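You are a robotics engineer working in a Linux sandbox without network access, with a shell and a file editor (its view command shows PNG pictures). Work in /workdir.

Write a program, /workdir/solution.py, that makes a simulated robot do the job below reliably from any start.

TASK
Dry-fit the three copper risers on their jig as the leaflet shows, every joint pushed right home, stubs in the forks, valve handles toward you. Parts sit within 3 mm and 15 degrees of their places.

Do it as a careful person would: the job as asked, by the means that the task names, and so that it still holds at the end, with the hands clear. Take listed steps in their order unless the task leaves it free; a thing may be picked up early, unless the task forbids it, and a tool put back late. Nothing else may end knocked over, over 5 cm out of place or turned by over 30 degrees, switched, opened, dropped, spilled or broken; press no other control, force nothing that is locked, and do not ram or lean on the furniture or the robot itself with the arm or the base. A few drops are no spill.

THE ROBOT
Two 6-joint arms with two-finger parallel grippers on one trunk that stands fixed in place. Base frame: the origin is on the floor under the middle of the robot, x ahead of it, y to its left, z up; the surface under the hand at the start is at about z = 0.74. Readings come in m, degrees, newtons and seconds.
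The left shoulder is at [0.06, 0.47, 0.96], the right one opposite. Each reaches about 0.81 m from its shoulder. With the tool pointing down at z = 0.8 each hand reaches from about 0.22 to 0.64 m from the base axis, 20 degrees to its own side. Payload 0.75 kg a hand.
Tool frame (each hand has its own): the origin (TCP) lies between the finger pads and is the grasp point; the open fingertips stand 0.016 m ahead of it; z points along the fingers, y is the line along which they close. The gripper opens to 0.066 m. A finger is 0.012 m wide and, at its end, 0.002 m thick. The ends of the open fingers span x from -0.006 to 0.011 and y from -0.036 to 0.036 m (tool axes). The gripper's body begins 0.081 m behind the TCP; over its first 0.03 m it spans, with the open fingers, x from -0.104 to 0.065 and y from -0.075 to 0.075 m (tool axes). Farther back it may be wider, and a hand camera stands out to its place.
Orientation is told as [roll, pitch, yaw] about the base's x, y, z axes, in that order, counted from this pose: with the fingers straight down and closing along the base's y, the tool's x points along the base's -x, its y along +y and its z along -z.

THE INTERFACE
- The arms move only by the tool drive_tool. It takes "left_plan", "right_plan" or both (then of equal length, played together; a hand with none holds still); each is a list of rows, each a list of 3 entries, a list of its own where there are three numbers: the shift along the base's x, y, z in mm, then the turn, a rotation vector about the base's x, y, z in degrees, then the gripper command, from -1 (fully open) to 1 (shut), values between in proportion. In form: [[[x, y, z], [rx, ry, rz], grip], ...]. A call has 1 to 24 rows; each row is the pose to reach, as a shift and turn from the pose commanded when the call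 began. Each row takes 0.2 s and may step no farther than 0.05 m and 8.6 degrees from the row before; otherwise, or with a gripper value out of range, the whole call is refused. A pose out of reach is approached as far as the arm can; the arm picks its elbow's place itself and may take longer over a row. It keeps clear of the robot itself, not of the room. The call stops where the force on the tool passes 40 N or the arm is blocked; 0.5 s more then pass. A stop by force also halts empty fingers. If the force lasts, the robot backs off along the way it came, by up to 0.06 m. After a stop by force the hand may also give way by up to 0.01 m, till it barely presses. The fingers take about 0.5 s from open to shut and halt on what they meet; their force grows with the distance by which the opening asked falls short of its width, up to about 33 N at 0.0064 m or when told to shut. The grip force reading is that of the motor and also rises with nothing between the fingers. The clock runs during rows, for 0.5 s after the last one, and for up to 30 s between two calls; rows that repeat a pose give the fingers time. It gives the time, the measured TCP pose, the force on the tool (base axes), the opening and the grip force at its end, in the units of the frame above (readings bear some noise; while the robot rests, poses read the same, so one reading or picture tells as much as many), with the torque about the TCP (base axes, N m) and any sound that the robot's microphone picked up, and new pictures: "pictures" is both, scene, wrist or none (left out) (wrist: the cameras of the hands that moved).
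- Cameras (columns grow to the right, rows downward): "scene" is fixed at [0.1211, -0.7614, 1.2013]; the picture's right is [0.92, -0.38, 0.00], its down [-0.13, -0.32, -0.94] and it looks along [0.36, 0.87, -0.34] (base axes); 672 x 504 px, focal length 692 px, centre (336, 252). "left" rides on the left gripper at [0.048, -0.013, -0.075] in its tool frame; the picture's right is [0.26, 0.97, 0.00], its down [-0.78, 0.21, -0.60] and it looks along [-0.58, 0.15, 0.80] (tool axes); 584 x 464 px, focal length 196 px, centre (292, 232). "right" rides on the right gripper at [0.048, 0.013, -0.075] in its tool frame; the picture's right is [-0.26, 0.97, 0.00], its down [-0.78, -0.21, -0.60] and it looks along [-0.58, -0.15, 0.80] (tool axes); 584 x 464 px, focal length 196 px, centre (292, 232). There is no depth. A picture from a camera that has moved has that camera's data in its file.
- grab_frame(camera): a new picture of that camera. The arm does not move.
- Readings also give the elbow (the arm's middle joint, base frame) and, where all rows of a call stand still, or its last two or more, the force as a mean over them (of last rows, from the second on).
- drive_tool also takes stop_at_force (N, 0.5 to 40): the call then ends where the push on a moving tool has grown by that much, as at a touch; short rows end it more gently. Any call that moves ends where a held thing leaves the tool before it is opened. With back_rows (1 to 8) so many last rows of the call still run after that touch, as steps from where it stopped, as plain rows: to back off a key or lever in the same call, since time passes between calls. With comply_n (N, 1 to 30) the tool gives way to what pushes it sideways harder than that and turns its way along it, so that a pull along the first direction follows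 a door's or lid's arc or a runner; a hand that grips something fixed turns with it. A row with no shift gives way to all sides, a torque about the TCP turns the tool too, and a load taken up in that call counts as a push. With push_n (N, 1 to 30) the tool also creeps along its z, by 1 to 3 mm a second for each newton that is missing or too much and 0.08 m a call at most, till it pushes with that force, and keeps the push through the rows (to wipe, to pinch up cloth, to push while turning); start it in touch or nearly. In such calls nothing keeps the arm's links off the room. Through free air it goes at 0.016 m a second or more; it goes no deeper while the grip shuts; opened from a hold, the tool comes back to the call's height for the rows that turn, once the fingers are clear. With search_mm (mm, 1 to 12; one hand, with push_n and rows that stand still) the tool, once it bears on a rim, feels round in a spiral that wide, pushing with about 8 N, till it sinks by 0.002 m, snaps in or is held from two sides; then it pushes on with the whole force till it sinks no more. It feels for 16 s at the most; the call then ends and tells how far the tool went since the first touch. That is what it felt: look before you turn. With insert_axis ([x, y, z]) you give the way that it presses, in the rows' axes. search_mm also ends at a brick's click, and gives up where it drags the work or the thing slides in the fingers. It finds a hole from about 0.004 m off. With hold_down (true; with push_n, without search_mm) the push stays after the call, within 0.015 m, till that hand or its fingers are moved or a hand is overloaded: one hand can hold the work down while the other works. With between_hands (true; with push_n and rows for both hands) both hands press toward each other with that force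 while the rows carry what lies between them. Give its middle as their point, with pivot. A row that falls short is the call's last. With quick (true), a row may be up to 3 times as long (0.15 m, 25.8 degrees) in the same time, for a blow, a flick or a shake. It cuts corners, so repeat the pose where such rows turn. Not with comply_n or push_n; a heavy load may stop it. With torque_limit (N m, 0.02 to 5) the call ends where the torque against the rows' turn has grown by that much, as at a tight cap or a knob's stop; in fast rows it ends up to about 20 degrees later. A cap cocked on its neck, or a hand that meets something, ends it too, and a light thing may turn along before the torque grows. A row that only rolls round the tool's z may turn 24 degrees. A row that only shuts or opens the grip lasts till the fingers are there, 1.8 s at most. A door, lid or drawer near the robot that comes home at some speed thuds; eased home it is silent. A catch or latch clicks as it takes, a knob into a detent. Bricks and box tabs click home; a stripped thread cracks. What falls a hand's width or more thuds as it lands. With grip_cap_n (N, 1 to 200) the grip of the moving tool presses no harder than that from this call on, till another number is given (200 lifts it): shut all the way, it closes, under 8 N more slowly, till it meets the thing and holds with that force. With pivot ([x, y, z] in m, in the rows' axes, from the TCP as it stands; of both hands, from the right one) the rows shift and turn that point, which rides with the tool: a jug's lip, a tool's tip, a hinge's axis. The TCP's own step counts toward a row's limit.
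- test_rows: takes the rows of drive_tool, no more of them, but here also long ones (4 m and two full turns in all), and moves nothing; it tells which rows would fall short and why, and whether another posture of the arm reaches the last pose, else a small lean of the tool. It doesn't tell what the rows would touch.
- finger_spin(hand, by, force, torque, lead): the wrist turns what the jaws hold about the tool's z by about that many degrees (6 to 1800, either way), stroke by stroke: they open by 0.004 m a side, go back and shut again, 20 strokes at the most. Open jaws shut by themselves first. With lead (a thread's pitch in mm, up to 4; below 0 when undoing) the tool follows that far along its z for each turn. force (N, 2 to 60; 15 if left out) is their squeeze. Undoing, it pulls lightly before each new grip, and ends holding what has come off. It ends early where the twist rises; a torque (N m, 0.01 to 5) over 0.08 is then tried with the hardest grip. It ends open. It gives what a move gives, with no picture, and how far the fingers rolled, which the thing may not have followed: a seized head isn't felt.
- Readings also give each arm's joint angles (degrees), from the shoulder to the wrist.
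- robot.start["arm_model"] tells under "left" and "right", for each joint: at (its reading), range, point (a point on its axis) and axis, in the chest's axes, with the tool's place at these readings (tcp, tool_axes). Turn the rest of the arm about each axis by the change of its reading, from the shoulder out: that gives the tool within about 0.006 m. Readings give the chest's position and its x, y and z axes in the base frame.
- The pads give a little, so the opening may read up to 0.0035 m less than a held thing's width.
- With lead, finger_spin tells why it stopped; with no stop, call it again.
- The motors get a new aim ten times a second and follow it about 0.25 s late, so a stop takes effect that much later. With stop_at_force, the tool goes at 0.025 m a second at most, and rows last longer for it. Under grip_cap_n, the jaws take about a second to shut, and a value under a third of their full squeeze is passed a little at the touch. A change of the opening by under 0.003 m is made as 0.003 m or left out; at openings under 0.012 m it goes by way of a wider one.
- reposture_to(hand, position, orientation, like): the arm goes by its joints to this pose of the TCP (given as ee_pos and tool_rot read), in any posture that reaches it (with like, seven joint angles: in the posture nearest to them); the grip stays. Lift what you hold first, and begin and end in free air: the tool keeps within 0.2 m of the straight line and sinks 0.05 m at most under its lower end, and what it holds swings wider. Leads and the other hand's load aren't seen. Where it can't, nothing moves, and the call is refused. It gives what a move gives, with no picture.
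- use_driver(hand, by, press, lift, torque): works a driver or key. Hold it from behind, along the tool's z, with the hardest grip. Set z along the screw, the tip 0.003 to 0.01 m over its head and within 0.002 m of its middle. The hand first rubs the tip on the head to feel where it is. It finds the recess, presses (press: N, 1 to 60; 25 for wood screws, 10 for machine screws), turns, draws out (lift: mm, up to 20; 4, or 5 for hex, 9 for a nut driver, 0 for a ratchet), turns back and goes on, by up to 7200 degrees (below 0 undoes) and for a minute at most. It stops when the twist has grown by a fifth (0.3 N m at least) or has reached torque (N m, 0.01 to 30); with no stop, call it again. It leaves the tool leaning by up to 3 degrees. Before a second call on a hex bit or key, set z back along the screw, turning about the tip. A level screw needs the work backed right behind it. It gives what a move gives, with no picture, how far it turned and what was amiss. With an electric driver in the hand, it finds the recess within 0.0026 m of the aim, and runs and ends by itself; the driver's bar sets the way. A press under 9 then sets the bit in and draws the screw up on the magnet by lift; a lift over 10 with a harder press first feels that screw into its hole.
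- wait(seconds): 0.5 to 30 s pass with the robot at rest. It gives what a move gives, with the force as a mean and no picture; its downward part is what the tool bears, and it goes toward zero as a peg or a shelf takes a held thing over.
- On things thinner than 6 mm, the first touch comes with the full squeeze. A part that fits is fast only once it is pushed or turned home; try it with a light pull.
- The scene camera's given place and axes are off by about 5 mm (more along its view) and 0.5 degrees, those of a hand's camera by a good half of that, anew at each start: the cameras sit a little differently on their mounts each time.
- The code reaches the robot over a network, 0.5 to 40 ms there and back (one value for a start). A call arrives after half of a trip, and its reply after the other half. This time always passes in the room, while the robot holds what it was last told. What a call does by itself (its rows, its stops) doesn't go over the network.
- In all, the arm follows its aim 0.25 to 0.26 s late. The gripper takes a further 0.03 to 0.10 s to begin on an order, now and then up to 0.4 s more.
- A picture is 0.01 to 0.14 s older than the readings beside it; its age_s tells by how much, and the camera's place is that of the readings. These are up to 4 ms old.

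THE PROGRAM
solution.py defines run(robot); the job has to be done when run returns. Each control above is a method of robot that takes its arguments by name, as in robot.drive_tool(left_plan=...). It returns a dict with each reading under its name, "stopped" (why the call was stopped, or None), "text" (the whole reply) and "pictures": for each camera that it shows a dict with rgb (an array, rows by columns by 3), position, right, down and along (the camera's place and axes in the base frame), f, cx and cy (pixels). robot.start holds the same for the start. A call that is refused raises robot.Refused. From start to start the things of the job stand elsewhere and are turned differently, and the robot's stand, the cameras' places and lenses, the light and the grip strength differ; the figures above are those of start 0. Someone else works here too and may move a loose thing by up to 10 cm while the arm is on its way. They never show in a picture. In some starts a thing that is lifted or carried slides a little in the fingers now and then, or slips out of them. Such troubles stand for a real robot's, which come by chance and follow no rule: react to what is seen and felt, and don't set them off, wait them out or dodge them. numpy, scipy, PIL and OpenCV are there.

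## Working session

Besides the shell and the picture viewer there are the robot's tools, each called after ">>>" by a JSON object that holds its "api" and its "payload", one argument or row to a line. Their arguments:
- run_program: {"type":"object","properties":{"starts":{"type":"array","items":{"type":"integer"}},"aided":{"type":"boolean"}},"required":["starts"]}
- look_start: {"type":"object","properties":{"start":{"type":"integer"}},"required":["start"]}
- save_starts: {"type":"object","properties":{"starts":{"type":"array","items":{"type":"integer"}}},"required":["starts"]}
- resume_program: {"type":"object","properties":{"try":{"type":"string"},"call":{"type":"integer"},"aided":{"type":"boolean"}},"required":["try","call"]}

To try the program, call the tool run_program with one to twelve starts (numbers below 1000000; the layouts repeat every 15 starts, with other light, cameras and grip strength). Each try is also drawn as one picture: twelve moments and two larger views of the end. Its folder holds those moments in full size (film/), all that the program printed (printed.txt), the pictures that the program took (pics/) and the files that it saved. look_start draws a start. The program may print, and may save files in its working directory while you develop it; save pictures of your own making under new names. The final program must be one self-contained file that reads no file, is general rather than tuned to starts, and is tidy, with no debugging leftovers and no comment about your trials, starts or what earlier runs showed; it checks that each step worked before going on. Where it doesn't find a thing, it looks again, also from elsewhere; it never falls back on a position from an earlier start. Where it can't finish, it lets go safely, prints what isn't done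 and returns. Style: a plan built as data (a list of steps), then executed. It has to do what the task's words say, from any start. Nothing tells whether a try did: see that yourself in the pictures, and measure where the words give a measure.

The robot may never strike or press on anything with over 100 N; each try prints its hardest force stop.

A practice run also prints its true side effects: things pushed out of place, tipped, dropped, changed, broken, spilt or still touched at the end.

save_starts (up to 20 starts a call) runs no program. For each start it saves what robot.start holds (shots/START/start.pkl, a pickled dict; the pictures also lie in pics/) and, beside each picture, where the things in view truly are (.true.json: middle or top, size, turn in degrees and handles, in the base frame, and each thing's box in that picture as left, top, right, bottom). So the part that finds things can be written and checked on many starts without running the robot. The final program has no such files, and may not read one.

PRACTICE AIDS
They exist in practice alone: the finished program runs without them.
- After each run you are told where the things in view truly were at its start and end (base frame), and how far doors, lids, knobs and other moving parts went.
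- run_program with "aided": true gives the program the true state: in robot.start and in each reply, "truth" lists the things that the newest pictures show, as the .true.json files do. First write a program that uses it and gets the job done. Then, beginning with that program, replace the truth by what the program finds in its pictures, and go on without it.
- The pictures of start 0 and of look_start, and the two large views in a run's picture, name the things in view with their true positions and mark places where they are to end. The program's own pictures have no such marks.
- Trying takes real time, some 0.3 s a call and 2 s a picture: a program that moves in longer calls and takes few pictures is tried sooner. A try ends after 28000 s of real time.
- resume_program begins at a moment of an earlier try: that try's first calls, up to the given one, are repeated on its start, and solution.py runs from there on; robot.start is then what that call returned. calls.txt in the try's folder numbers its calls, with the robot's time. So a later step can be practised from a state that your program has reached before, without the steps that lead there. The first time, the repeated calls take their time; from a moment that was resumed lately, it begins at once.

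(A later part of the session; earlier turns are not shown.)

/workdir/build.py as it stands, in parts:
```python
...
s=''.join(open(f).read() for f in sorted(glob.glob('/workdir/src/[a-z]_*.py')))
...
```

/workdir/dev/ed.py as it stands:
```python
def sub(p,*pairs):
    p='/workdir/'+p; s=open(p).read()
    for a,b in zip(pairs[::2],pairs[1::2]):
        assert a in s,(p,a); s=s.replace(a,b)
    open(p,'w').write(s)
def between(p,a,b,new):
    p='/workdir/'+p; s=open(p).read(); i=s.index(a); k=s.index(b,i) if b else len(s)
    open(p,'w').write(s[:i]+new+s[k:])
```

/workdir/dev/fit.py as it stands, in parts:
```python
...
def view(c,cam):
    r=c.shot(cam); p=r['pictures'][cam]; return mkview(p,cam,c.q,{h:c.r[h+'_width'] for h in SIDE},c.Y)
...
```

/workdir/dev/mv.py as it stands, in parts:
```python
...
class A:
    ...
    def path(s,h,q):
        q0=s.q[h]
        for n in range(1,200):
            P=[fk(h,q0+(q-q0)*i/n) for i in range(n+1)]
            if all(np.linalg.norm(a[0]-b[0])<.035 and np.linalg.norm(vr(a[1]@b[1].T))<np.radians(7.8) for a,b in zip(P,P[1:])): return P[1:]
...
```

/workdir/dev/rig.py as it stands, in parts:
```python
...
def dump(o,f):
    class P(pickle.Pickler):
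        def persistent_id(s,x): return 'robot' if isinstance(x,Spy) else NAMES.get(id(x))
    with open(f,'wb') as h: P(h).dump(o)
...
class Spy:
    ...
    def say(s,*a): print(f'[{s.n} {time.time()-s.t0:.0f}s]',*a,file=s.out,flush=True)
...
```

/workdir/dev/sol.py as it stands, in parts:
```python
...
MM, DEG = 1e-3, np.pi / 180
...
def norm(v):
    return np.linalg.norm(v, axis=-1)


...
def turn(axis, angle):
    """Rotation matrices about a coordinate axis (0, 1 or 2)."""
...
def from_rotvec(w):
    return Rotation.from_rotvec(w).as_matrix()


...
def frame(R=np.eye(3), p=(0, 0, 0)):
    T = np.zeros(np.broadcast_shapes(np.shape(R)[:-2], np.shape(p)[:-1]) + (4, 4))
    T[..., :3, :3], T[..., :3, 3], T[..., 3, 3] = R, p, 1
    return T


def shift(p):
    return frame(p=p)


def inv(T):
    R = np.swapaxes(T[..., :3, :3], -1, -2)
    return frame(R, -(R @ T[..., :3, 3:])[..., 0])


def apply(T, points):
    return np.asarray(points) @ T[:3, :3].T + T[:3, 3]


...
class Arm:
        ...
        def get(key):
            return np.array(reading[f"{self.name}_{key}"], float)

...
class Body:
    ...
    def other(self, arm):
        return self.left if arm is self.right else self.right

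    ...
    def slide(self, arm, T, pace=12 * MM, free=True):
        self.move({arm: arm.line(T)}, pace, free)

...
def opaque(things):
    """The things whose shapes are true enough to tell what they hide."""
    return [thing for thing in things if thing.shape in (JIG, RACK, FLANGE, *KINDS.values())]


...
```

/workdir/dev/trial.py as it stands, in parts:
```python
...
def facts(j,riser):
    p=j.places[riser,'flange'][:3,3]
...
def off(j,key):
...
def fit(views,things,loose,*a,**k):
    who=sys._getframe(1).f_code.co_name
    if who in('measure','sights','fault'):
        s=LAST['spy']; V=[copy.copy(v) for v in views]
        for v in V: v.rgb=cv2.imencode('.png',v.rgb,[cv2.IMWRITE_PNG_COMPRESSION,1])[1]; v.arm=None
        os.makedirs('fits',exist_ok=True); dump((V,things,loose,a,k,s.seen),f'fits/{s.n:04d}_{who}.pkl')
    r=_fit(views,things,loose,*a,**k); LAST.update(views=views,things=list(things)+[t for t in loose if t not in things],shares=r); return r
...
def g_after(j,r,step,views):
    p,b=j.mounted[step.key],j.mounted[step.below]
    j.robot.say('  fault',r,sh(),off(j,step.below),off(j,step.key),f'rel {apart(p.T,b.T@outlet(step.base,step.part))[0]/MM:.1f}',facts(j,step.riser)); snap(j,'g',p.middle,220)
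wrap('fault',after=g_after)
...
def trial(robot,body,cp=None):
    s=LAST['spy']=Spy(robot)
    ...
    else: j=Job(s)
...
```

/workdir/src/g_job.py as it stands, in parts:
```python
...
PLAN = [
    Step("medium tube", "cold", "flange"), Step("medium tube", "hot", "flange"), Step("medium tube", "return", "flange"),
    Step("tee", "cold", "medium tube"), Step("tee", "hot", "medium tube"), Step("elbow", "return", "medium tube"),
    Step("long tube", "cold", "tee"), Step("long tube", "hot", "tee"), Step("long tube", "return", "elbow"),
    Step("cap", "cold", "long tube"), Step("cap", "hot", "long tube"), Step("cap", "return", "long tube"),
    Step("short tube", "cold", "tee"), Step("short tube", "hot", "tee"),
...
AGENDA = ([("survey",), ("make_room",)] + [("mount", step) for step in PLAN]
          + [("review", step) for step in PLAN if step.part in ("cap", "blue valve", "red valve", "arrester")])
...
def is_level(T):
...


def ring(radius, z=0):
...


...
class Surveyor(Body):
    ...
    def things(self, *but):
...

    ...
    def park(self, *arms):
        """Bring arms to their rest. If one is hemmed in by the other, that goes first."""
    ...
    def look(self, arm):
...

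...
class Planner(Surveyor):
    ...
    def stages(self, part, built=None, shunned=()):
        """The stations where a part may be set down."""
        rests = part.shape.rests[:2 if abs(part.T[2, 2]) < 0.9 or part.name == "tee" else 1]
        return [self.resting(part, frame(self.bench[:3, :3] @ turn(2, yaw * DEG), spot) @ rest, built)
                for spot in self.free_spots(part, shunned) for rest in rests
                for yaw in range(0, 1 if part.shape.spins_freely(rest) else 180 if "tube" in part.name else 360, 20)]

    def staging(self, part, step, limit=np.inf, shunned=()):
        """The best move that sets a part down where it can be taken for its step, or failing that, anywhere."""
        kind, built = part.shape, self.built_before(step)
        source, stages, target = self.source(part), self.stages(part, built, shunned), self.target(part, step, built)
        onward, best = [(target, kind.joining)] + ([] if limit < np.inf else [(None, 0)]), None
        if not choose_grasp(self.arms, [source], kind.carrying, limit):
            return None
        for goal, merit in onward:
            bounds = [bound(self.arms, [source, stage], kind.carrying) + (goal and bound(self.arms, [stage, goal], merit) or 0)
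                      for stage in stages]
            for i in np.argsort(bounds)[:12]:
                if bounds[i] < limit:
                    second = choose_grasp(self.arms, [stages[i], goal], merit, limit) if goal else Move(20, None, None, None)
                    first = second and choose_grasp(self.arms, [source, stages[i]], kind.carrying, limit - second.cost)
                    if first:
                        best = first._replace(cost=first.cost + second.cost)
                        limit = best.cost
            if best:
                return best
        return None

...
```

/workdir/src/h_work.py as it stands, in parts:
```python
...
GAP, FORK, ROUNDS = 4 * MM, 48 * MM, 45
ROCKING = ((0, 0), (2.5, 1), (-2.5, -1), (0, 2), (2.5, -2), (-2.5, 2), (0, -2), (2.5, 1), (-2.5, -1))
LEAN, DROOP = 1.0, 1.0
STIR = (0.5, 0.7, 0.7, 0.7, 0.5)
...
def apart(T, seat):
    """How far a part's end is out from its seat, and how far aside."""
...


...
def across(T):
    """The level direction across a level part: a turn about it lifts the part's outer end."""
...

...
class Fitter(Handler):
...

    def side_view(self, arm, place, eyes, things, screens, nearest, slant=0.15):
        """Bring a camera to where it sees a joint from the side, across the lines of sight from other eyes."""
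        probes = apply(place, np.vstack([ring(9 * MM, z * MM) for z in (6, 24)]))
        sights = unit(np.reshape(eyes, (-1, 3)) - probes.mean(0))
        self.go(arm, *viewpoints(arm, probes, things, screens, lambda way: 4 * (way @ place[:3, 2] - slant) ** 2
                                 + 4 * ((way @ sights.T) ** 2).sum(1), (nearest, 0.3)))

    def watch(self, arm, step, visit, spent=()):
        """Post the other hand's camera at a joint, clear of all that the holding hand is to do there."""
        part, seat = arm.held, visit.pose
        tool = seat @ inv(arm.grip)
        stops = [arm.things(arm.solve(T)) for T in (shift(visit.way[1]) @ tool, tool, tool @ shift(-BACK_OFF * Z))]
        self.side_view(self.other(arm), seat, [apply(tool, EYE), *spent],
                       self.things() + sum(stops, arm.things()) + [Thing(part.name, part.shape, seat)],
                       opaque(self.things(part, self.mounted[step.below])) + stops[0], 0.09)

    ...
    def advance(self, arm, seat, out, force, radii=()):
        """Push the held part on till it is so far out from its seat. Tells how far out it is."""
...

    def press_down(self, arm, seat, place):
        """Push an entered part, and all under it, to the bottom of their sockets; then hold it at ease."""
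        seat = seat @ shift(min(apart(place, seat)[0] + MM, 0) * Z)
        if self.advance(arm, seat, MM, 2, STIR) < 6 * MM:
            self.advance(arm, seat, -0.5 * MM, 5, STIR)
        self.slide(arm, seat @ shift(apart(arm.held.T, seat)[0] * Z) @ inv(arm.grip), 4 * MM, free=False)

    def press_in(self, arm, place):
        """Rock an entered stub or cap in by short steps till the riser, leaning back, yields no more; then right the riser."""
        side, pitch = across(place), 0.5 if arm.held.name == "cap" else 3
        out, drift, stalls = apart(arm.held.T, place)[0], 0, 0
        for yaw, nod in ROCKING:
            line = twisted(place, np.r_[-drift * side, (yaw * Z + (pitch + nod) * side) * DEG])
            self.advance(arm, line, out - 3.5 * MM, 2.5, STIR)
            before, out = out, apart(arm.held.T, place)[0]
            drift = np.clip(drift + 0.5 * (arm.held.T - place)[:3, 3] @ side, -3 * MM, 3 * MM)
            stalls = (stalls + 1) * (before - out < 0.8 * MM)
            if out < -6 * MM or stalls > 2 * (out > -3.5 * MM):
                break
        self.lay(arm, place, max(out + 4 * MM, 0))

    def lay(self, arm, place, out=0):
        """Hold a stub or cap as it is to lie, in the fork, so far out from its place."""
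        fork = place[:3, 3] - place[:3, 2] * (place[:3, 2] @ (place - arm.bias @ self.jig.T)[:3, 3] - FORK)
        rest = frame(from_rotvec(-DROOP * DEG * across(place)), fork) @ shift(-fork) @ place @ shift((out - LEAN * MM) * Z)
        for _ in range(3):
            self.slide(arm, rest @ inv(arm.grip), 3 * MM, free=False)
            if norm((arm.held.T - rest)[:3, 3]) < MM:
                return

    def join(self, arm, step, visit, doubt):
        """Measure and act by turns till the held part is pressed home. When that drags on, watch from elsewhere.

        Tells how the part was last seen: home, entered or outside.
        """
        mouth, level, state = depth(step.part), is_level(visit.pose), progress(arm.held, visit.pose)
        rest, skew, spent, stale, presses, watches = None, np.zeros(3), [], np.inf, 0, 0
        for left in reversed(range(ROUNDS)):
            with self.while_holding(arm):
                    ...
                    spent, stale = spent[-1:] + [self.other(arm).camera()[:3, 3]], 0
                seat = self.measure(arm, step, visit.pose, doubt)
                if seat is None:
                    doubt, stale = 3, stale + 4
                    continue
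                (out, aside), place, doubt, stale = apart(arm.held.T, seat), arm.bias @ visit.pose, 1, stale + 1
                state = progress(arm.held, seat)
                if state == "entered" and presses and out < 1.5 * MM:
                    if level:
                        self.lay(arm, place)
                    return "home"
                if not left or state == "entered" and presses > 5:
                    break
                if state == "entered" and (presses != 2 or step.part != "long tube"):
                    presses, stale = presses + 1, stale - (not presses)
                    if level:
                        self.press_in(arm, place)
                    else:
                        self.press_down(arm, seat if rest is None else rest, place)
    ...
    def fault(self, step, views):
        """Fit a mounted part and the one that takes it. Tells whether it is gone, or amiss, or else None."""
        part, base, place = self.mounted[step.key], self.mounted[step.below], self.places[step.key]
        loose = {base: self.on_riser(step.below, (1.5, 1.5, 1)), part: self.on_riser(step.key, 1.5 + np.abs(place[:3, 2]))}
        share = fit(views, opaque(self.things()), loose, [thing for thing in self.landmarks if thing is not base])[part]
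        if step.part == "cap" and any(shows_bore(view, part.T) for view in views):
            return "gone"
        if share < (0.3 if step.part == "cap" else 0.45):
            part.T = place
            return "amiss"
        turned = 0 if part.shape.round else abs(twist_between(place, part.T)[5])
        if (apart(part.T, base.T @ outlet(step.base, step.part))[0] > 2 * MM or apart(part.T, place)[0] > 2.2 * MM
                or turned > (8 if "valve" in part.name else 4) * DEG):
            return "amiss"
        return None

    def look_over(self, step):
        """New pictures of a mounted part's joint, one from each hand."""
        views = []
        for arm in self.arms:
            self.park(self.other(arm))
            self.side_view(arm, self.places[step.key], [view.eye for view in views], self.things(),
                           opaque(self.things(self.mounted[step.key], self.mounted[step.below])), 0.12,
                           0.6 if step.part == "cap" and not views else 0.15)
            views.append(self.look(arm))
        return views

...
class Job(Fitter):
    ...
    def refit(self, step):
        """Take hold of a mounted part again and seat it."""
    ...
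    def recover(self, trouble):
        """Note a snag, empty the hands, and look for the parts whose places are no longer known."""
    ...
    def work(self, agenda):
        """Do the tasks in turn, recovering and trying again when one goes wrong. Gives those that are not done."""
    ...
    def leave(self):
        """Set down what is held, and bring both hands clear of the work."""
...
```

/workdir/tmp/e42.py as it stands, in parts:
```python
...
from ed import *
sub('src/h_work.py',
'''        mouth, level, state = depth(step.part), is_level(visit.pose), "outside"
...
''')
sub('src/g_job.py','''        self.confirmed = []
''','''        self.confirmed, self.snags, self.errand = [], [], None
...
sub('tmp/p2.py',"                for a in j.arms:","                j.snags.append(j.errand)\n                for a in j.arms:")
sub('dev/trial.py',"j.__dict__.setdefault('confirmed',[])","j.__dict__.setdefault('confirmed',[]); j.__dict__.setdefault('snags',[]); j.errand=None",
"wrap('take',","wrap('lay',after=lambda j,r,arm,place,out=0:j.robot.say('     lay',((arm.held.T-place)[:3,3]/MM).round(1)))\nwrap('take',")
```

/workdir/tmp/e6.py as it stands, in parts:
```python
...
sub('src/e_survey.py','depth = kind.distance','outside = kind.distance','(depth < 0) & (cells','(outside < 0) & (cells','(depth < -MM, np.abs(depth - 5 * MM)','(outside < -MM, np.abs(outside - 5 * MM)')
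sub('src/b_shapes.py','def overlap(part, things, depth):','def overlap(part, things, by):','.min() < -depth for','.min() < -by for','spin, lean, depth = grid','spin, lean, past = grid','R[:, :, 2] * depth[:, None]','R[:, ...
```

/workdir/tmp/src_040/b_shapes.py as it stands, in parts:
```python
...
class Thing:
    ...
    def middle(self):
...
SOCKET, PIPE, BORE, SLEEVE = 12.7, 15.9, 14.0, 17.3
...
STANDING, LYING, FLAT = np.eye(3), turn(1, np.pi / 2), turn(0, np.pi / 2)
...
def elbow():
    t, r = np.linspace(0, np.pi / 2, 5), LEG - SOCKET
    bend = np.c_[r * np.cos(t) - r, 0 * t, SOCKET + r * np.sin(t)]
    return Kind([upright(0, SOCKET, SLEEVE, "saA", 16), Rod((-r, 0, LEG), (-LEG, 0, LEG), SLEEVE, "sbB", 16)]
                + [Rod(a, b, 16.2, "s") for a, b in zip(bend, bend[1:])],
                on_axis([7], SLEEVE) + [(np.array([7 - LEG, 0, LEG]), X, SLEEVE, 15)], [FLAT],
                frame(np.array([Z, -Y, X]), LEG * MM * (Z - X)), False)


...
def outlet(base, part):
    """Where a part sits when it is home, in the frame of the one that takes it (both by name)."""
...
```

```bash
cd /workdir && awk '/mount hot short tube/,/mount cold arrester/' runs/040_start3/exp.txt | grep -v hover | sed 's/bias.*slip//' | cut -c1-260 | head -60
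```

```text
[612 1616s] == mount hot short tube -> [] clock 1292 cpu 198 mem 456
[612 1619s] take blue valve@[-141, 119] L c3.7 hold[0, 0, 20] d2 az14/t50/r0 > az-85/t50/r-0 STAGE[-240, 130, 7]
[618 1635s]   sight True 0.67 [ 1.7  1.3 -0.7] [-0. -0.  1.] [403.7  72.4 761.5] 
[622 1641s]   width 0.0231
[629 1663s]   set down
[629 1663s] take blue valve@[-240, 130] R c3.5 hold[0, 0, 20] d2 az96/t50/r0 > az16/t50/r0
[635 1674s]   sight True 0.69 [-0.2  2.8 -0.1] [-1. -0. -2.] [303.   84.8 762.5] 
[640 1684s]   width 0.025
[643 1698s]   watch d147 axis90 own96
[645 1700s]   meas [-2.6 -0.6 26. ] tilt 0 0.67 0.56  [ 2.1  0.9 -1.1] [-0. -0.  0.] shor[-0.3 0.3 -0.1|0 0 -0] medi(545,-49,801 t1 y131) cap(444,-51,844 t91 y90) tee(537,-49,845 t179 y91) long(486,-50,845 t89 y19) shor(545,-48,880 t1 y-43)
[649 1705s]   meas [ 0.1 -0.8 14.7] tilt 1 0.75 0.65  [1.7 0.6 0.6] [-0. -1.  1.] shor[0.5 0.2 -0.1|-1 -0 0] medi(545,-49,801 t1 y131) cap(444,-51,844 t91 y90) tee(537,-49,845 t179 y91) long(486,-50,845 t89 y19) shor(545,-48,880 t1 y-43)
[651 1709s]      push to 8.2 0.5N -> 7.0 aside 1.4 [-2.9, -3.3, 0.4]
[653 1711s]   meas [-0.3  1.1  6.8] tilt 1 0.75 0.63  [1.8 0.6 0.5] [-0. -1.  1.] shor[0.8 0.6 -0.0|-0 0 0] medi(545,-50,801 t1 y131) cap(444,-51,844 t91 y90) tee(537,-49,845 t179 y91) long(486,-50,845 t89 y-11) shor(546,-48,880 t1 y-43)
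[654 1715s]      push to 1.0 2N -> -0.1 aside 1.2 [-3.9, -4.3, 3.0]
[655 1719s]      push to -0.5 5N -> -0.8 aside 0.9 [-1.2, -1.4, 6.4]
[658 1725s]   meas [-0.3  0.2  0.4] tilt 1 0.72 0.68  [1.6 0.4 0.2] [-1.  1.  2.] shor[1.4 0.5 -0.0|-0 1 0] medi(545,-49,801 t1 y131) cap(445,-51,844 t91 y91) tee(538,-49,845 t179 y92) long(486,-50,845 t89 y-39) shor(546,-48,880 t1 y-42)
[663 1731s]   fault None 0.62 0.63 shor[0.9 0.6 -0.0|0 -0 0] blue[0.2 1.2 -0.0|-0 -1 1] rel 0.2 medi(545,-50,800 t1 y131) tee(537,-49,845 t179 y92) cap(445,-51,845 t90 y91) long(486,-50,845 t90 y63) shor(545,-48,880 t1 y-42)
[663 1731s] == mount cold blue valve -> [] clock 1400 cpu 208 mem 456
[663 1731s] take red valve@[-103, -96] R c3.7 hold[0, 0, 20] d2 az62/t50/r-1 > az111/t50/r0 STAGE[-240, 130, 7]
[669 1748s]   sight True 0.72 [0.7 1.2 0.1] [ 0.  0. -0.] [ 443.4 -142.3  761.6] red (443,-145,765 t0 y122)
[673 1755s]   width 0.0242
[679 1782s]   set down
[679 1782s] take red valve@[-241, 130] L c3.5 hold[0, 0, 20] d2 az-115/t50/r-0 > az-15/t50/r0
[685 1794s]   sight True 0.66 [ 0.4 -1.2 -0.7] [ 0. -0.  1.] [302.8  80.3 761.7] red (305,79,765 t0 y172)
[689 1802s]   width 0.0242
[693 1818s]   watch d143 axis59 own105
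[695 1819s]   meas [-4.5  1.2 29.6] tilt 1 0.60 0.71  [ 1.6 -0.2 -1.1] [ 0.  1. -0.] shor[0.7 0.2 -0.5|0 1 0] medi(545,30,801 t1 y-4) cap(444,30,844 t91 y-97) tee(538,30,845 t1 y-90) long(485,30,845 t89 y88) shor(546,30,880 t1 y0) red (531,31,944 t1 y-89)
[700 1827s]   meas [ 0.  -0.1 14.5] tilt 0 0.65 0.69  [ 1.6 -0.1 -1.1] [-0.  1. -0.] shor[0.9 -0.0 -0.1|1 -2 -0] medi(545,30,801 t1 y-4) cap(444,30,844 t91 y-97) tee(538,30,845 t1 y-90) long(485,30,845 t89 y88) shor(546,30,880 t1 y0) red (535,30,929 t0 y-90)
[702 1833s]      push to 8.2 0.5N -> 7.8 aside 0.3 [-2.6, 3.3, 0.0]
[704 1834s]   meas [0.1 0.2 8.5] tilt 0 0.57 0.69  [ 1.4 -0.  -1. ] [-0.  0. -0.] shor[0.4 -0.2 -0.4|1 1 -0] medi(545,30,801 t1 y-4) cap(444,30,844 t91 y-97) tee(538,30,845 t1 y-90) long(485,30,845 t89 y88) shor(546,30,880 t0 y0) red (535,29,922 t0 y-89)
[705 1839s]      push to 1.0 2N -> -0.6 aside 1.1 [-2.3, 2.5, 3.0]
[706 1841s]      push to -0.5 5N -> -0.8 aside 1.3 [0.0, -0.2, 6.0]
[709 1847s]   meas [0.3 0.1 0.4] tilt 0 0.68 0.71  [ 1.5 -0.1 -1.2] [-0.  0. -0.] shor[0.9 -0.8 -0.1|-0 1 0] medi(545,30,801 t1 y-4) cap(444,30,844 t91 y-97) tee(538,30,845 t1 y-90) long(486,30,845 t89 y88) shor(546,29,880 t1 y0) red (536,29,914 t1 y-89)
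[714 1853s]   fault None 0.65 0.70 shor[0.3 -0.4 -0.6|0 1 -0] red [-0.3 0.4 -0.4|-1 -2 0] rel 0.5 medi(545,30,800 t0 y-4) tee(537,30,845 t0 y-90) long(486,30,845 t90 y91) cap(444,29,845 t90 y-89) shor(545,30,879 t1 y0) red (533,31,914 t2 y-89)
[714 1854s] == mount hot red valve -> [] clock 1506 cpu 220 mem 456
[714 1854s] take arrester@[-186, 324] L c3.1 hold[0, 0, 33] d2 az81/t60/r0 > az-30/t60/r-0
[718 1865s]   sight True 0.66 [-0.4  1.7 -1.2] [ 0.  0. -0.] [356.  277.9 776.9] arre(624,128,780 t0 y161)
[722 1872s]   width 0.025
[724 1888s]   watch d102 axis62 own93
[726 1889s]   meas [ 1.6 -1.  28.8] tilt 1 0.66 0.59  [-0.7 -0.3  0.2] [ 1. -1.  0.] blue[-0.5 2.0 -0.2|-0 -1 0] medi(545,-50,800 t1 y131) tee(537,-49,845 t179 y92) cap(445,-51,845 t90 y91) long(486,-50,845 t90 y63) shor(545,-48,880 t1 y-42)
[733 1902s]   meas [-0.4  0.3 16.3] tilt 0 0.66 0.59  [-0.9 -0.4  0.4] [ 1. -1.  0.] blue[-0.3 1.8 -0.3|-0 -1 1] medi(545,-50,800 t1 y131) tee(537,-49,845 t179 y92) cap(445,-51,845 t90 y91) long(486,-50,845 t90 y60) shor(545,-48,879 t1 y-42)
[734 1906s]      push to 8.2 0.5N -> 3.8 aside 0.2 [-3.6, 5.2, 0.7]
[736 1908s]   meas [ 0.1 -0.2  4.2] tilt 1 0.64 0.56  [-1.4 -0.4  0.5] [ 1. -1.  0.] blue[-0.1 2.0 -0.4|-0 -0 0] medi(545,-50,800 t1 y131) tee(537,-49,845 t179 y92) cap(445,-51,845 t90 y91) long(486,-50,845 t90 y61) shor(545,-48,879 t1 y-42)
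[737 1911s]      push to 1.0 2N -> 1.4 aside 1.4 [-0.4, 0.7, 2.4]
[738 1915s]      push to -0.5 5N -> 0.9 aside 1.4 [-1.9, 3.7, 8.0]
[741 1921s]   meas [-0.1  0.2  1.1] tilt 1 0.52 0.53  [-0.9 -0.4  0. ] [ 1. -1. -0.] blue[-0.5 2.1 -0.4|-1 -1 -1] medi(545,-49,800 t1 y131) tee(537,-49,845 t179 y92) cap(444,-52,845 t90 y92) long(485,-51,845 t90 y-110) shor(544,-48,879 t1 y-42)
[746 1927s]   fault None 0.64 0.45 blue[0.1 2.3 -0.4|-1 -0 -1] arre[-0.7 1.0 0.8|-3 0 -0] rel 1.2 medi(545,-49,800 t1 y131) tee(537,-49,845 t179 y92) cap(444,-52,845 t90 y92) long(485,-51,845 t90 y88) shor(545,-48,879 t1 y-42)
[746 1927s] == mount cold arrester -> [] clock 1568 cpu 227 mem 456
```

```bash
cd /workdir && cat > tmp/e43.py <<'EOF'
import sys; sys.path.insert(0,'dev')
from ed import *
between('src/h_work.py','    def press_down(self','    def press_in(','''    def press_down(self, arm, seat, place):
        """Push an entered part, and all under it, to the bottom of their sockets."""
        seat = seat @ shift(min(apart(place, seat)[0] + MM, 0) * Z)
        if self.advance(arm, seat, MM, 2, STIR) < 6 * MM:
            self.advance(arm, seat, -0.5 * MM, 5, STIR)
        self.lay(arm, place)

''')
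between('src/h_work.py','    def lay(self','    def join(','''    def lay(self, arm, place, out=0):
        """Hold an entered part at ease, in line with its place, and so right the riser. A level one stays so far out."""
        if is_level(place):
            fork = place[:3, 3] - place[:3, 2] * (place[:3, 2] @ (place - arm.bias @ self.jig.T)[:3, 3] - FORK)
            rest = frame(from_rotvec(-DROOP * DEG * across(place)), fork) @ shift(-fork) @ place @ shift((out - LEAN * MM) * Z)
        else:
            rest = place @ shift(apart(arm.held.T, place)[0] * Z)
        for _ in range(3):
            self.slide(arm, rest @ inv(arm.grip), 3 * MM, free=False)
            if norm((arm.held.T - rest)[:3, 3]) < MM:
                return

''')
sub('src/h_work.py','''                    if level:
                        self.lay(arm, place)
                    return "home"''','''                    if level or apart(arm.held.T, place)[1] > MM:
                        self.lay(arm, place)
                    return "home"''',
'''        share = fit(views, opaque(self.things()), loose, [thing for thing in self.landmarks if thing is not base])[part]
''','''        share = 1
        for _ in range(3):
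            if share < 0.5:
                part.T = base.T @ outlet(step.base, step.part)
            share = fit(views, opaque(self.things()), loose, [thing for thing in self.landmarks if thing is not base])[part]
''',
'''        if share < (0.3 if step.part == "cap" else 0.45):''','''        if share < (0.35 if step.part == "cap" else 0.42):''',
'''        if (apart(part.T, base.T @ outlet(step.base, step.part))[0] > 2 * MM or apart(part.T, place)[0] > 2.2 * MM
                or turned > (8 if "valve" in part.name else 4) * DEG):
''','''        astray = norm(part.middle - apply(place, part.shape.middle))
        if (apart(part.T, base.T @ outlet(step.base, step.part))[0] > 2.2 * MM or astray > ASTRAY
                or turned > (8 if "valve" in part.name else 4) * DEG):
''',
'LEAN, DROOP = 1.0, 1.0','LEAN, DROOP, ASTRAY = 1.0, 1.0, 2.6 * MM',
'''    def side_view(self, arm, place, eyes, things, screens, nearest, slant=0.15):
        """Bring a camera to where it sees a joint from the side, across the lines of sight from other eyes."""
        probes = apply(place, np.vstack([ring(9 * MM, z * MM) for z in (6, 24)]))
''','''    def side_view(self, arm, place, heights, eyes, things, screens, nearest, slant=0.15):
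        """Bring a camera to where it sees a part at some heights from the side, across the lines of sight from other eyes."""
        probes = apply(place, np.vstack([ring(9 * MM, z) for z in heights]))
''',
'self.side_view(self.other(arm), seat, [apply','self.side_view(self.other(arm), seat, (6 * MM, 24 * MM), [apply',
'''            self.side_view(arm, self.places[step.key], [view.eye for view in views], self.things(),
                           opaque(self.things(self.mounted[step.key], self.mounted[step.below])), 0.12,
''','''            self.side_view(arm, self.places[step.key], (6 * MM, 24 * MM, 2 * part.shape.middle[2]), [view.eye for view in views],
                           self.things(), opaque(self.things(part, self.mounted[step.below])), 0.12,
''',
'''        views = []
        for arm in self.arms:
            self.park(self.other(arm))''','''        part, views = self.mounted[step.key], []
        for arm in self.arms:
            self.park(self.other(arm))''')
sub('src/g_job.py','''            for i in np.argsort(bounds)[:12]:
                if bounds[i] < limit:''','''            for rank, i in enumerate(np.argsort(bounds)):
                if bounds[i] + 0.1 * rank < limit:''',
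'''        rests = part.shape.rests[:2 if abs(part.T[2, 2]) < 0.9 or part.name == "tee" else 1]
''','''        rests = part.shape.rests[:{"tee": 2, "elbow": 1}.get(part.name, 2 if abs(part.T[2, 2]) < 0.9 else 1)]
''')
sub('src/b_shapes.py','X, SLEEVE, 15)], [FLAT],\n','X, SLEEVE, 15)], [FLAT, turn(1, 129 * DEG)],\n')
sub('dev/trial.py',"f'rel {apart(p.T,b.T@outlet(step.base,step.part))[0]/MM:.1f}',facts","f'rel {apart(p.T,b.T@outlet(step.base,step.part))[0]/MM:.1f}',facts",
"        os.makedirs('fits',exist_ok=True); dump(","        os.makedirs('fits',exist_ok=True); os.path.exists(f'fits/{s.n:04d}_{who}.pkl') or dump(")
EOF
python3 tmp/e43.py && python3 build.py && cat tmp/full.py && cat > tmp/ret.py <<'EOF'
import sys; sys.path.insert(0,'/workdir/dev')
from trial import *
def body(j):
    steps=[s for s in PLAN if s.riser=='return']
    sol.ASTRAY=9*MM
    left=j.work(AGENDA[:1]+[('mount',s) for s in steps]); j.robot.say('LEFT',left)
    sets=[(1,1),(0,0),(2,0),(1,0),(1,-1.5),(2,1),(1,2),(2,-1.5),(3,1)]
    for k in np.random.default_rng().permutation(len(sets)):
        sol.LEAN,sol.DROOP=sets[k]
        try: j.refit(steps[-1])
        except Trouble as t: j.robot.say('TROUBLE',t); j.recover(t)
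        j.robot.wait(seconds=5); j.look(j.right)
        j.robot.say('RESULT',sets[k],off(j,steps[-1].key),facts(j,'return'))
    j.leave()
def run(robot): trial(robot,body)
EOF
cp tmp/ret.py solution.py; export OMP_NUM_THREADS=1; timeout 500 python3 tmp/p2.py 2 2>&1 | grep -v "watch\| q " | cut -c1-200 | tail -50
```

```text
import sys; sys.path.insert(0,'/workdir/dev')
from trial import *
def body(j): finish(j,AGENDA)
def run(robot): trial(robot,body)
LAYOUT 2 [0.6  0.09]
    take cap@[-122, 128] L c5.3 hold[0, 0, 11] d8 az127/t0/r27 > az101/t0/r101 STAGE[-220, 240, -11]
    take short tube@[-123, 65] L c2.6 hold[0, 0, 25] d2 az2/t10/r-178 > az-29/t10/r-179 STAGE[-260, -60, 5]
  room 27.9s
    take medium tube@[-136, 174] L c7.0 hold[0, 0, 52] d8 az-0/t50/r0 > az-91/t50/r-0
   cold medium tube 18.1s
    take medium tube@[-88, 220] L c4.3 hold[0, 0, 45] d2 az20/t40/r0 > az-85/t40/r-0
   hot medium tube 8.9s
    take medium tube@[-40, 174] L c6.5 hold[0, 0, 45] d2 az10/t50/r0 > az-20/t50/r0 STAGE[-200, -150, 15]
    take medium tube@[-200, -150] R c6.3 hold[0, 0, 45] d12 az30/t60/r0 > az72/t60/r0
   return medium tube 23.2s
    take tee@[-222, 154] L c5.7 hold[0, 0, 6] d12 az-95/t30/r-180 > az-91/t60/r-0 STAGE[-250, 170, 7]
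    take tee@[-250, 170] L c4.0 hold[0, 0, 44] d2 az179/t50/r-0 > az-0/t50/r0
   cold tee 5.6s
    take tee@[-268, -198] R c8.3 hold[0, 0, 6] d12 az91/t30/r180 > az-50/t60/r0 STAGE[-220, -190, 7]
    take tee@[-220, -190] L c3.6 hold[0, 0, 44] d2 az-20/t50/r0 > az-60/t50/r0
   hot tee 4.0s
    take elbow@[-210, 19] L c12.7 hold[-22, 0, 28] d12 az-83/t10/r2 > az-29/t10/r1 STAGE[-200, -150, -10]
    take elbow@[-200, -150] R c11.3 hold[-22, 0, 28] d12 az-30/t20/r-179 > az69/t90/r-90
   return elbow 3.5s
    take long tube@[-144, -182] R c6.9 hold[0, 0, 33] d12 az-108/t0/r180 > az139/t0/r-0 STAGE[-190, -150, -10]
    take long tube@[-190, -150] L c5.8 hold[0, 0, 54] d12 az-41/t20/r-180 > az-16/t21/r164
   cold long tube 7.7s
    take long tube@[-37, -195] R c6.6 hold[0, 0, 12] d12 az3/t20/r91 > az139/t0/r180 STAGE[-190, -150, -10]
    take long tube@[-190, -150] L c5.2 hold[0, 0, 54] d12 az-41/t20/r-180 > az0/t20/r-179
   hot long tube 7.2s
    take long tube@[68, -215] R c16.2 hold[0, 0, 54] d12 az24/t30/r0 > az20/t32/r23
   return long tube 2.4s
    take cap@[-220, 240] L c4.3 hold[0, 0, 11] d12 az50/t50/r0 > az-7/t40/r171
   cold cap 2.6s
    take cap@[-149, -8] L c4.1 hold[0, 0, 11] d12 az-0/t50/r1 > az-0/t40/r-180
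   hot cap 2.0s
    take cap@[-261, -132] R c4.9 hold[0, 0, 11] d12 az139/t50/r-0 > az14/t41/r-161
   return cap 2.5s
    take short tube@[-164, 78] L c2.7 hold[0, 0, 32] d2 az-71/t59/r-0 > az-12/t60/r0
   cold short tube 2.1s
    take short tube@[-260, -60] L c2.5 hold[0, 0, 32] d2 az-131/t50/r-0 > az-6/t50/r0
   hot short tube 1.9s
    take blue valve@[-253, 78] L c3.4 hold[0, 0, 20] d2 az77/t50/r0 > az-15/t50/r0
   cold blue valve 2.6s
    take red valve@[-161, -57] R c3.4 hold[0, 0, 20] d2 az28/t30/r1 > az80/t30/r0 STAGE[-220, -20, 7]
    take red valve@[-220, -20] L c3.2 hold[0, 0, 20] d2 az-101/t50/r-0 > az-0/t50/r0
   hot red valve 3.9s
    take arrester@[8, 133] L c3.3 hold[0, 0, 42] d2 az-71/t49/r-0 > az-42/t50/r0
   cold arrester 9.9s
    take arrester@[72, 77] L c4.1 hold[0, 0, 42] d8 az-70/t50/r0 > az-12/t50/r0
   hot arrester 1.4s
DONE 2 cpu 137 sim 901 {(28, True): 94, 't': 23.037368262000037, (28, False): 1, (15, False): 2, (8, True): 1}
```

>>> {"api": "run_program", "payload": {
  "starts": [2,3,5,8,10,13],
  "aided": true
}}

```text
start 2: the program ran to its end; ended at 1078 s after 482 calls; force stops 0; side effects: none; picture: runs/041_start2/film.png
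truly, at the start (base frame, m): medium cut tube middle [0.458, 0.272, 0.778], turned 90.0 degrees; medium cut tube middle [0.506, 0.318, 0.778], turned 90.0 degrees; medium cut tube middle [0.554, 0.272, 0.778], turned 90.0 degrees; bright copper tee middle [0.374, 0.252, 0.749], turned 175.0 degrees; bright copper tee middle [0.329, -0.097, 0.749], turned -178.0 degrees; bright copper elbow middle [0.385, 0.118, 0.749], turned 141.0 degrees; long cut tube middle [0.663, -0.114, 0.748], turned -20.0 degrees; bright end cap middle [0.447, 0.092, 0.747], turned -97.0 degrees; long cut tube middle [0.558, -0.094, 0.754], turned -178.0 degrees; bright end cap middle [0.473, 0.227, 0.747], turned -150.0 degrees; long cut tube middle [0.451, -0.081, 0.748], turned -17.0 degrees; bright end cap middle [0.335, -0.032, 0.747], turned 71.0 degrees; short cut tube middle [0.431, 0.177, 0.762], turned -96.0 degrees; short cut tube middle [0.471, 0.164, 0.762], turned 20.0 degrees; red-handled ball valve middle [0.434, 0.043, 0.765], turned 117.0 degrees; water hammer arrester middle [0.603, 0.232, 0.78], turned -126.0 degrees
truly, at the end (base frame, m): medium cut tube middle [0.458, 0.272, 0.778], turned 90.0 degrees; medium cut tube middle [0.595, 0.02, 0.797], turned 29.0 degrees; medium cut tube middle [0.554, 0.272, 0.778], turned 90.0 degrees; bright copper tee middle [0.374, 0.252, 0.749], turned 175.0 degrees; bright copper tee middle [0.329, -0.097, 0.749], turned -178.0 degrees; bright copper elbow middle [0.584, 0.019, 0.838], turned 89.0 degrees; long cut tube middle [0.663, -0.114, 0.748], turned -20.0 degrees; bright end cap middle [0.489, 0.021, 0.841], turned 89.0 degrees; long cut tube middle [0.558, -0.094, 0.754], turned -178.0 degrees; bright end cap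 middle [0.473, 0.227, 0.747], turned -150.0 degrees; long cut tube middle [0.53, 0.02, 0.844], turned 59.0 degrees; bright end cap middle [0.335, -0.032, 0.747], turned 71.0 degrees; short cut tube middle [0.431, 0.177, 0.762], turned -96.0 degrees; short cut tube middle [0.471, 0.164, 0.762], turned 20.0 degrees; red-handled ball valve middle [0.434, 0.043, 0.765], turned 117.0 degrees; water hammer arrester middle [0.603, 0.232, 0.78], turned -126.0 degrees

start 3: the program ran to its end; ended at 1198 s after 549 calls; force stops 0; side effects: none; picture: runs/041_start3/film.png
truly, at the start (base frame, m): medium cut tube middle [0.408, 0.122, 0.778], turned 90.0 degrees; medium cut tube middle [0.456, 0.168, 0.778], turned 90.0 degrees; medium cut tube middle [0.504, 0.122, 0.778], turned 90.0 degrees; bright copper tee middle [0.328, 0.077, 0.749], turned 174.0 degrees; bright copper tee middle [0.371, -0.265, 0.749], turned -176.0 degrees; bright copper elbow middle [0.407, -0.018, 0.749], turned 154.0 degrees; long cut tube middle [0.614, -0.269, 0.748], turned -14.0 degrees; bright end cap middle [0.275, 0.129, 0.747], turned 118.0 degrees; long cut tube middle [0.514, -0.245, 0.754], turned 35.0 degrees; bright end cap middle [0.266, -0.101, 0.747], turned -153.0 degrees; long cut tube middle [0.442, -0.24, 0.754], turned 0.0 degrees; bright end cap middle [0.305, -0.036, 0.747], turned 60.0 degrees; short cut tube middle [0.275, 0.228, 0.762], turned 177.0 degrees; short cut tube middle [0.309, -0.119, 0.762], turned 50.0 degrees; red-handled ball valve middle [0.443, -0.145, 0.765], turned 122.0 degrees; water hammer arrester middle [0.624, 0.128, 0.78], turned 161.0 degrees
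truly, at the end (base frame, m): medium cut tube middle [0.545, -0.129, 0.797], turned 100.0 degrees; medium cut tube middle [0.456, 0.168, 0.778], turned 90.0 degrees; medium cut tube middle [0.504, 0.122, 0.778], turned 90.0 degrees; bright copper tee middle [0.328, 0.077, 0.749], turned 174.0 degrees; bright copper tee middle [0.371, -0.265, 0.749], turned -176.0 degrees; bright copper elbow middle [0.536, -0.129, 0.837], turned 91.0 degrees; long cut tube middle [0.614, -0.269, 0.748], turned -14.0 degrees; bright end cap middle [0.44, -0.13, 0.842], turned -72.0 degrees; long cut tube middle [0.514, -0.245, 0.754], turned 35.0 degrees; bright end cap middle [0.266, -0.101, 0.747], turned -153.0 degrees; long cut tube middle [0.481, -0.13, 0.844], turned 3.0 degrees; bright end cap middle [0.305, -0.036, 0.747], turned 60.0 degrees; short cut tube middle [0.275, 0.228, 0.762], turned 177.0 degrees; short cut tube middle [0.309, -0.119, 0.762], turned 50.0 degrees; red-handled ball valve middle [0.443, -0.145, 0.765], turned 122.0 degrees; water hammer arrester middle [0.624, 0.128, 0.78], turned 161.0 degrees
Trouble: the right arm finds no clear way.
Trouble: the left arm finds no clear way.
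Trouble: the left arm finds no clear way.
Trouble: the left arm finds no clear way.

start 5: the program ran to its end; ended at 1210 s after 586 calls; force stops 0; side effects: none; picture: runs/041_start5/film.png
truly, at the start (base frame, m): medium cut tube middle [0.508, 0.222, 0.778], turned 90.0 degrees; medium cut tube middle [0.556, 0.268, 0.778], turned 90.0 degrees; medium cut tube middle [0.604, 0.222, 0.778], turned 90.0 degrees; bright copper tee middle [0.422, 0.128, 0.749], turned -142.0 degrees; bright copper tee middle [0.413, -0.131, 0.749], turned 177.0 degrees; bright copper elbow middle [0.478, 0.053, 0.749], turned 171.0 degrees; long cut tube middle [0.677, -0.165, 0.748], turned -11.0 degrees; bright end cap middle [0.517, 0.306, 0.747], turned 143.0 degrees; long cut tube middle [0.59, -0.14, 0.754], turned 0.0 degrees; bright end cap middle [0.423, -0.186, 0.747], turned -78.0 degrees; long cut tube middle [0.526, -0.142, 0.754], turned 14.0 degrees; bright end cap middle [0.445, -0.041, 0.747], turned -143.0 degrees; short cut tube middle [0.463, 0.326, 0.762], turned -16.0 degrees; short cut tube middle [0.42, 0.228, 0.762], turned -154.0 degrees; red-handled ball valve middle [0.479, -0.098, 0.765], turned 167.0 degrees; water hammer arrester middle [0.388, 0.335, 0.78], turned 104.0 degrees
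truly, at the end (base frame, m): medium cut tube middle [0.508, 0.222, 0.778], turned 90.0 degrees; medium cut tube middle [0.645, -0.03, 0.797], turned -57.0 degrees; medium cut tube middle [0.604, 0.222, 0.778], turned 90.0 degrees; bright copper tee middle [0.422, 0.128, 0.749], turned -142.0 degrees; bright copper tee middle [0.413, -0.131, 0.749], turned 177.0 degrees; bright copper elbow middle [0.635, -0.029, 0.837], turned 90.0 degrees; long cut tube middle [0.677, -0.165, 0.748], turned -11.0 degrees; bright end cap middle [0.517, 0.306, 0.747], turned 143.0 degrees; long cut tube middle [0.59, -0.14, 0.754], turned 0.0 degrees; bright end cap middle [0.423, -0.186, 0.747], turned -78.0 degrees; long cut tube middle [0.582, -0.03, 0.844], turned 86.0 degrees; bright end cap middle [0.541, -0.03, 0.842], turned -101.0 degrees; short cut tube middle [0.463, 0.326, 0.762], turned -16.0 degrees; short cut tube middle [0.42, 0.228, 0.762], turned -154.0 degrees; red-handled ball valve middle [0.479, -0.098, 0.765], turned 167.0 degrees; water hammer arrester middle [0.388, 0.335, 0.78], turned 104.0 degrees

start 8: the program ran to its end; ended at 993 s after 470 calls; force stops 0; side effects: none; picture: runs/041_start8/film.png
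truly, at the start (base frame, m): medium cut tube middle [0.408, 0.172, 0.778], turned 90.0 degrees; medium cut tube middle [0.456, 0.218, 0.778], turned 90.0 degrees; medium cut tube middle [0.504, 0.172, 0.778], turned 90.0 degrees; bright copper tee middle [0.295, 0.241, 0.749], turned -175.0 degrees; bright copper tee middle [0.319, -0.192, 0.749], turned -177.0 degrees; bright copper elbow middle [0.336, -0.022, 0.749], turned 147.0 degrees; long cut tube middle [0.586, -0.196, 0.748], turned 2.0 degrees; bright end cap middle [0.283, 0.171, 0.747], turned 38.0 degrees; long cut tube middle [0.518, -0.189, 0.754], turned -11.0 degrees; bright end cap middle [0.622, -0.09, 0.747], turned 131.0 degrees; long cut tube middle [0.4, -0.199, 0.748], turned 2.0 degrees; bright end cap middle [0.42, -0.059, 0.747], turned -59.0 degrees; short cut tube middle [0.668, 0.288, 0.762], turned -8.0 degrees; short cut tube middle [0.617, 0.013, 0.762], turned 169.0 degrees; red-handled ball valve middle [0.278, -0.086, 0.765], turned -14.0 degrees; water hammer arrester middle [0.421, 0.094, 0.78], turned 136.0 degrees
truly, at the end (base frame, m): medium cut tube middle [0.545, -0.08, 0.797], turned 121.0 degrees; medium cut tube middle [0.456, 0.218, 0.778], turned 90.0 degrees; medium cut tube middle [0.504, 0.172, 0.778], turned 90.0 degrees; bright copper tee middle [0.295, 0.241, 0.749], turned -175.0 degrees; bright copper tee middle [0.319, -0.192, 0.749], turned -177.0 degrees; bright copper elbow middle [0.535, -0.081, 0.837], turned 90.0 degrees; long cut tube middle [0.481, -0.081, 0.844], turned -80.0 degrees; bright end cap middle [0.439, -0.081, 0.842], turned 96.0 degrees; long cut tube middle [0.518, -0.189, 0.754], turned -11.0 degrees; bright end cap middle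 [0.622, -0.09, 0.747], turned 131.0 degrees; long cut tube middle [0.4, -0.199, 0.748], turned 2.0 degrees; bright end cap middle [0.42, -0.059, 0.747], turned -59.0 degrees; short cut tube middle [0.668, 0.288, 0.762], turned -8.0 degrees; short cut tube middle [0.617, 0.013, 0.762], turned 169.0 degrees; red-handled ball valve middle [0.278, -0.086, 0.765], turned -14.0 degrees; water hammer arrester middle [0.421, 0.094, 0.78], turned 136.0 degrees
Trouble: the left arm finds no clear way.

start 10: the program ran to its end; ended at 1076 s after 503 calls; force stops 0; side effects: none; picture: runs/041_start10/film.png
truly, at the start (base frame, m): medium cut tube middle [0.408, 0.172, 0.778], turned 90.0 degrees; medium cut tube middle [0.456, 0.218, 0.778], turned 90.0 degrees; medium cut tube middle [0.504, 0.172, 0.778], turned 90.0 degrees; bright copper tee middle [0.323, 0.186, 0.749], turned -166.0 degrees; bright copper tee middle [0.293, -0.088, 0.749], turned 159.0 degrees; bright copper elbow middle [0.368, 0.044, 0.749], turned 170.0 degrees; long cut tube middle [0.617, -0.162, 0.748], turned -4.0 degrees; bright end cap middle [0.259, 0.216, 0.747], turned 112.0 degrees; long cut tube middle [0.469, -0.183, 0.754], turned 0.0 degrees; bright end cap middle [0.308, -0.154, 0.747], turned -162.0 degrees; long cut tube middle [0.442, -0.19, 0.754], turned 0.0 degrees; bright end cap middle [0.359, 0.292, 0.747], turned 17.0 degrees; short cut tube middle [0.304, 0.119, 0.762], turned 176.0 degrees; short cut tube middle [0.396, -0.109, 0.762], turned -68.0 degrees; red-handled ball valve middle [0.364, -0.177, 0.765], turned -138.0 degrees; water hammer arrester middle [0.452, -0.024, 0.78], turned -139.0 degrees
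truly, at the end (base frame, m): medium cut tube middle [0.545, -0.08, 0.797], turned 75.0 degrees; medium cut tube middle [0.456, 0.218, 0.778], turned 90.0 degrees; medium cut tube middle [0.504, 0.172, 0.778], turned 90.0 degrees; bright copper tee middle [0.323, 0.186, 0.749], turned -166.0 degrees; bright copper tee middle [0.293, -0.088, 0.749], turned 159.0 degrees; bright copper elbow middle [0.535, -0.08, 0.837], turned 90.0 degrees; long cut tube middle [0.481, -0.081, 0.844], turned 77.0 degrees; bright end cap middle [0.259, 0.216, 0.747], turned 112.0 degrees; long cut tube middle [0.469, -0.183, 0.754], turned 0.0 degrees; bright end cap middle [0.44, -0.081, 0.842], turned 90.0 degrees; long cut tube middle [0.442, -0.19, 0.754], turned 0.0 degrees; bright end cap middle [0.359, 0.292, 0.747], turned 17.0 degrees; short cut tube middle [0.304, 0.119, 0.762], turned 176.0 degrees; short cut tube middle [0.396, -0.109, 0.762], turned -68.0 degrees; red-handled ball valve middle [0.364, -0.177, 0.765], turned -138.0 degrees; water hammer arrester middle [0.452, -0.024, 0.78], turned -139.0 degrees
Trouble: a cap is not where it was.
Trouble: the left arm finds no clear way.
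Trouble: the left arm finds no clear way.
Trouble: the left arm finds no clear way.
Trouble: the left arm finds no clear way.
Trouble: the left arm finds no clear way.
Trouble: the left arm finds no clear way.

start 13: the program ran to its end; ended at 1334 s after 659 calls; force stops 0; side effects: none; picture: runs/041_start13/film.png
truly, at the start (base frame, m): medium cut tube middle [0.458, 0.172, 0.778], turned 90.0 degrees; medium cut tube middle [0.506, 0.218, 0.778], turned 90.0 degrees; medium cut tube middle [0.554, 0.172, 0.778], turned 90.0 degrees; bright copper tee middle [0.346, 0.2, 0.749], turned -167.0 degrees; bright copper tee middle [0.341, -0.194, 0.749], turned 152.0 degrees; bright copper elbow middle [0.435, 0.024, 0.749], turned 132.0 degrees; long cut tube middle [0.632, -0.205, 0.748], turned -8.0 degrees; bright end cap middle [0.409, 0.222, 0.747], turned -89.0 degrees; long cut tube middle [0.54, -0.19, 0.754], turned 0.0 degrees; bright end cap middle [0.392, -0.03, 0.747], turned 126.0 degrees; long cut tube middle [0.492, -0.19, 0.754], turned 0.0 degrees; bright end cap middle [0.33, -0.123, 0.747], turned -115.0 degrees; short cut tube middle [0.467, 0.092, 0.762], turned 131.0 degrees; short cut tube middle [0.353, -0.067, 0.762], turned -70.0 degrees; red-handled ball valve middle [0.442, -0.103, 0.765], turned 82.0 degrees; water hammer arrester middle [0.674, 0.233, 0.78], turned 109.0 degrees
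truly, at the end (base frame, m): medium cut tube middle [0.595, -0.08, 0.797], turned 53.0 degrees; medium cut tube middle [0.506, 0.218, 0.778], turned 90.0 degrees; medium cut tube middle [0.554, 0.172, 0.778], turned 90.0 degrees; bright copper tee middle [0.346, 0.2, 0.749], turned -167.0 degrees; bright copper tee middle [0.341, -0.194, 0.749], turned 152.0 degrees; bright copper elbow middle [0.586, -0.08, 0.837], turned 89.0 degrees; long cut tube middle [0.632, -0.205, 0.748], turned -8.0 degrees; bright end cap middle [0.409, 0.222, 0.747], turned -89.0 degrees; long cut tube middle [0.532, -0.079, 0.845], turned 81.0 degrees; bright end cap middle [0.392, -0.03, 0.747], turned 126.0 degrees; long cut tube middle [0.492, -0.19, 0.754], turned 0.0 degrees; bright end cap middle [0.491, -0.078, 0.843], turned -92.0 degrees; short cut tube middle [0.467, 0.092, 0.762], turned 131.0 degrees; short cut tube middle [0.353, -0.067, 0.762], turned -70.0 degrees; red-handled ball valve middle [0.442, -0.103, 0.765], turned 82.0 degrees; water hammer arrester middle [0.674, 0.233, 0.78], turned 109.0 degrees
Trouble: the left arm finds no clear way.
Trouble: the left arm finds no clear way.
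Trouble: the left arm finds no clear way.
Trouble: the left arm finds no clear way.
```

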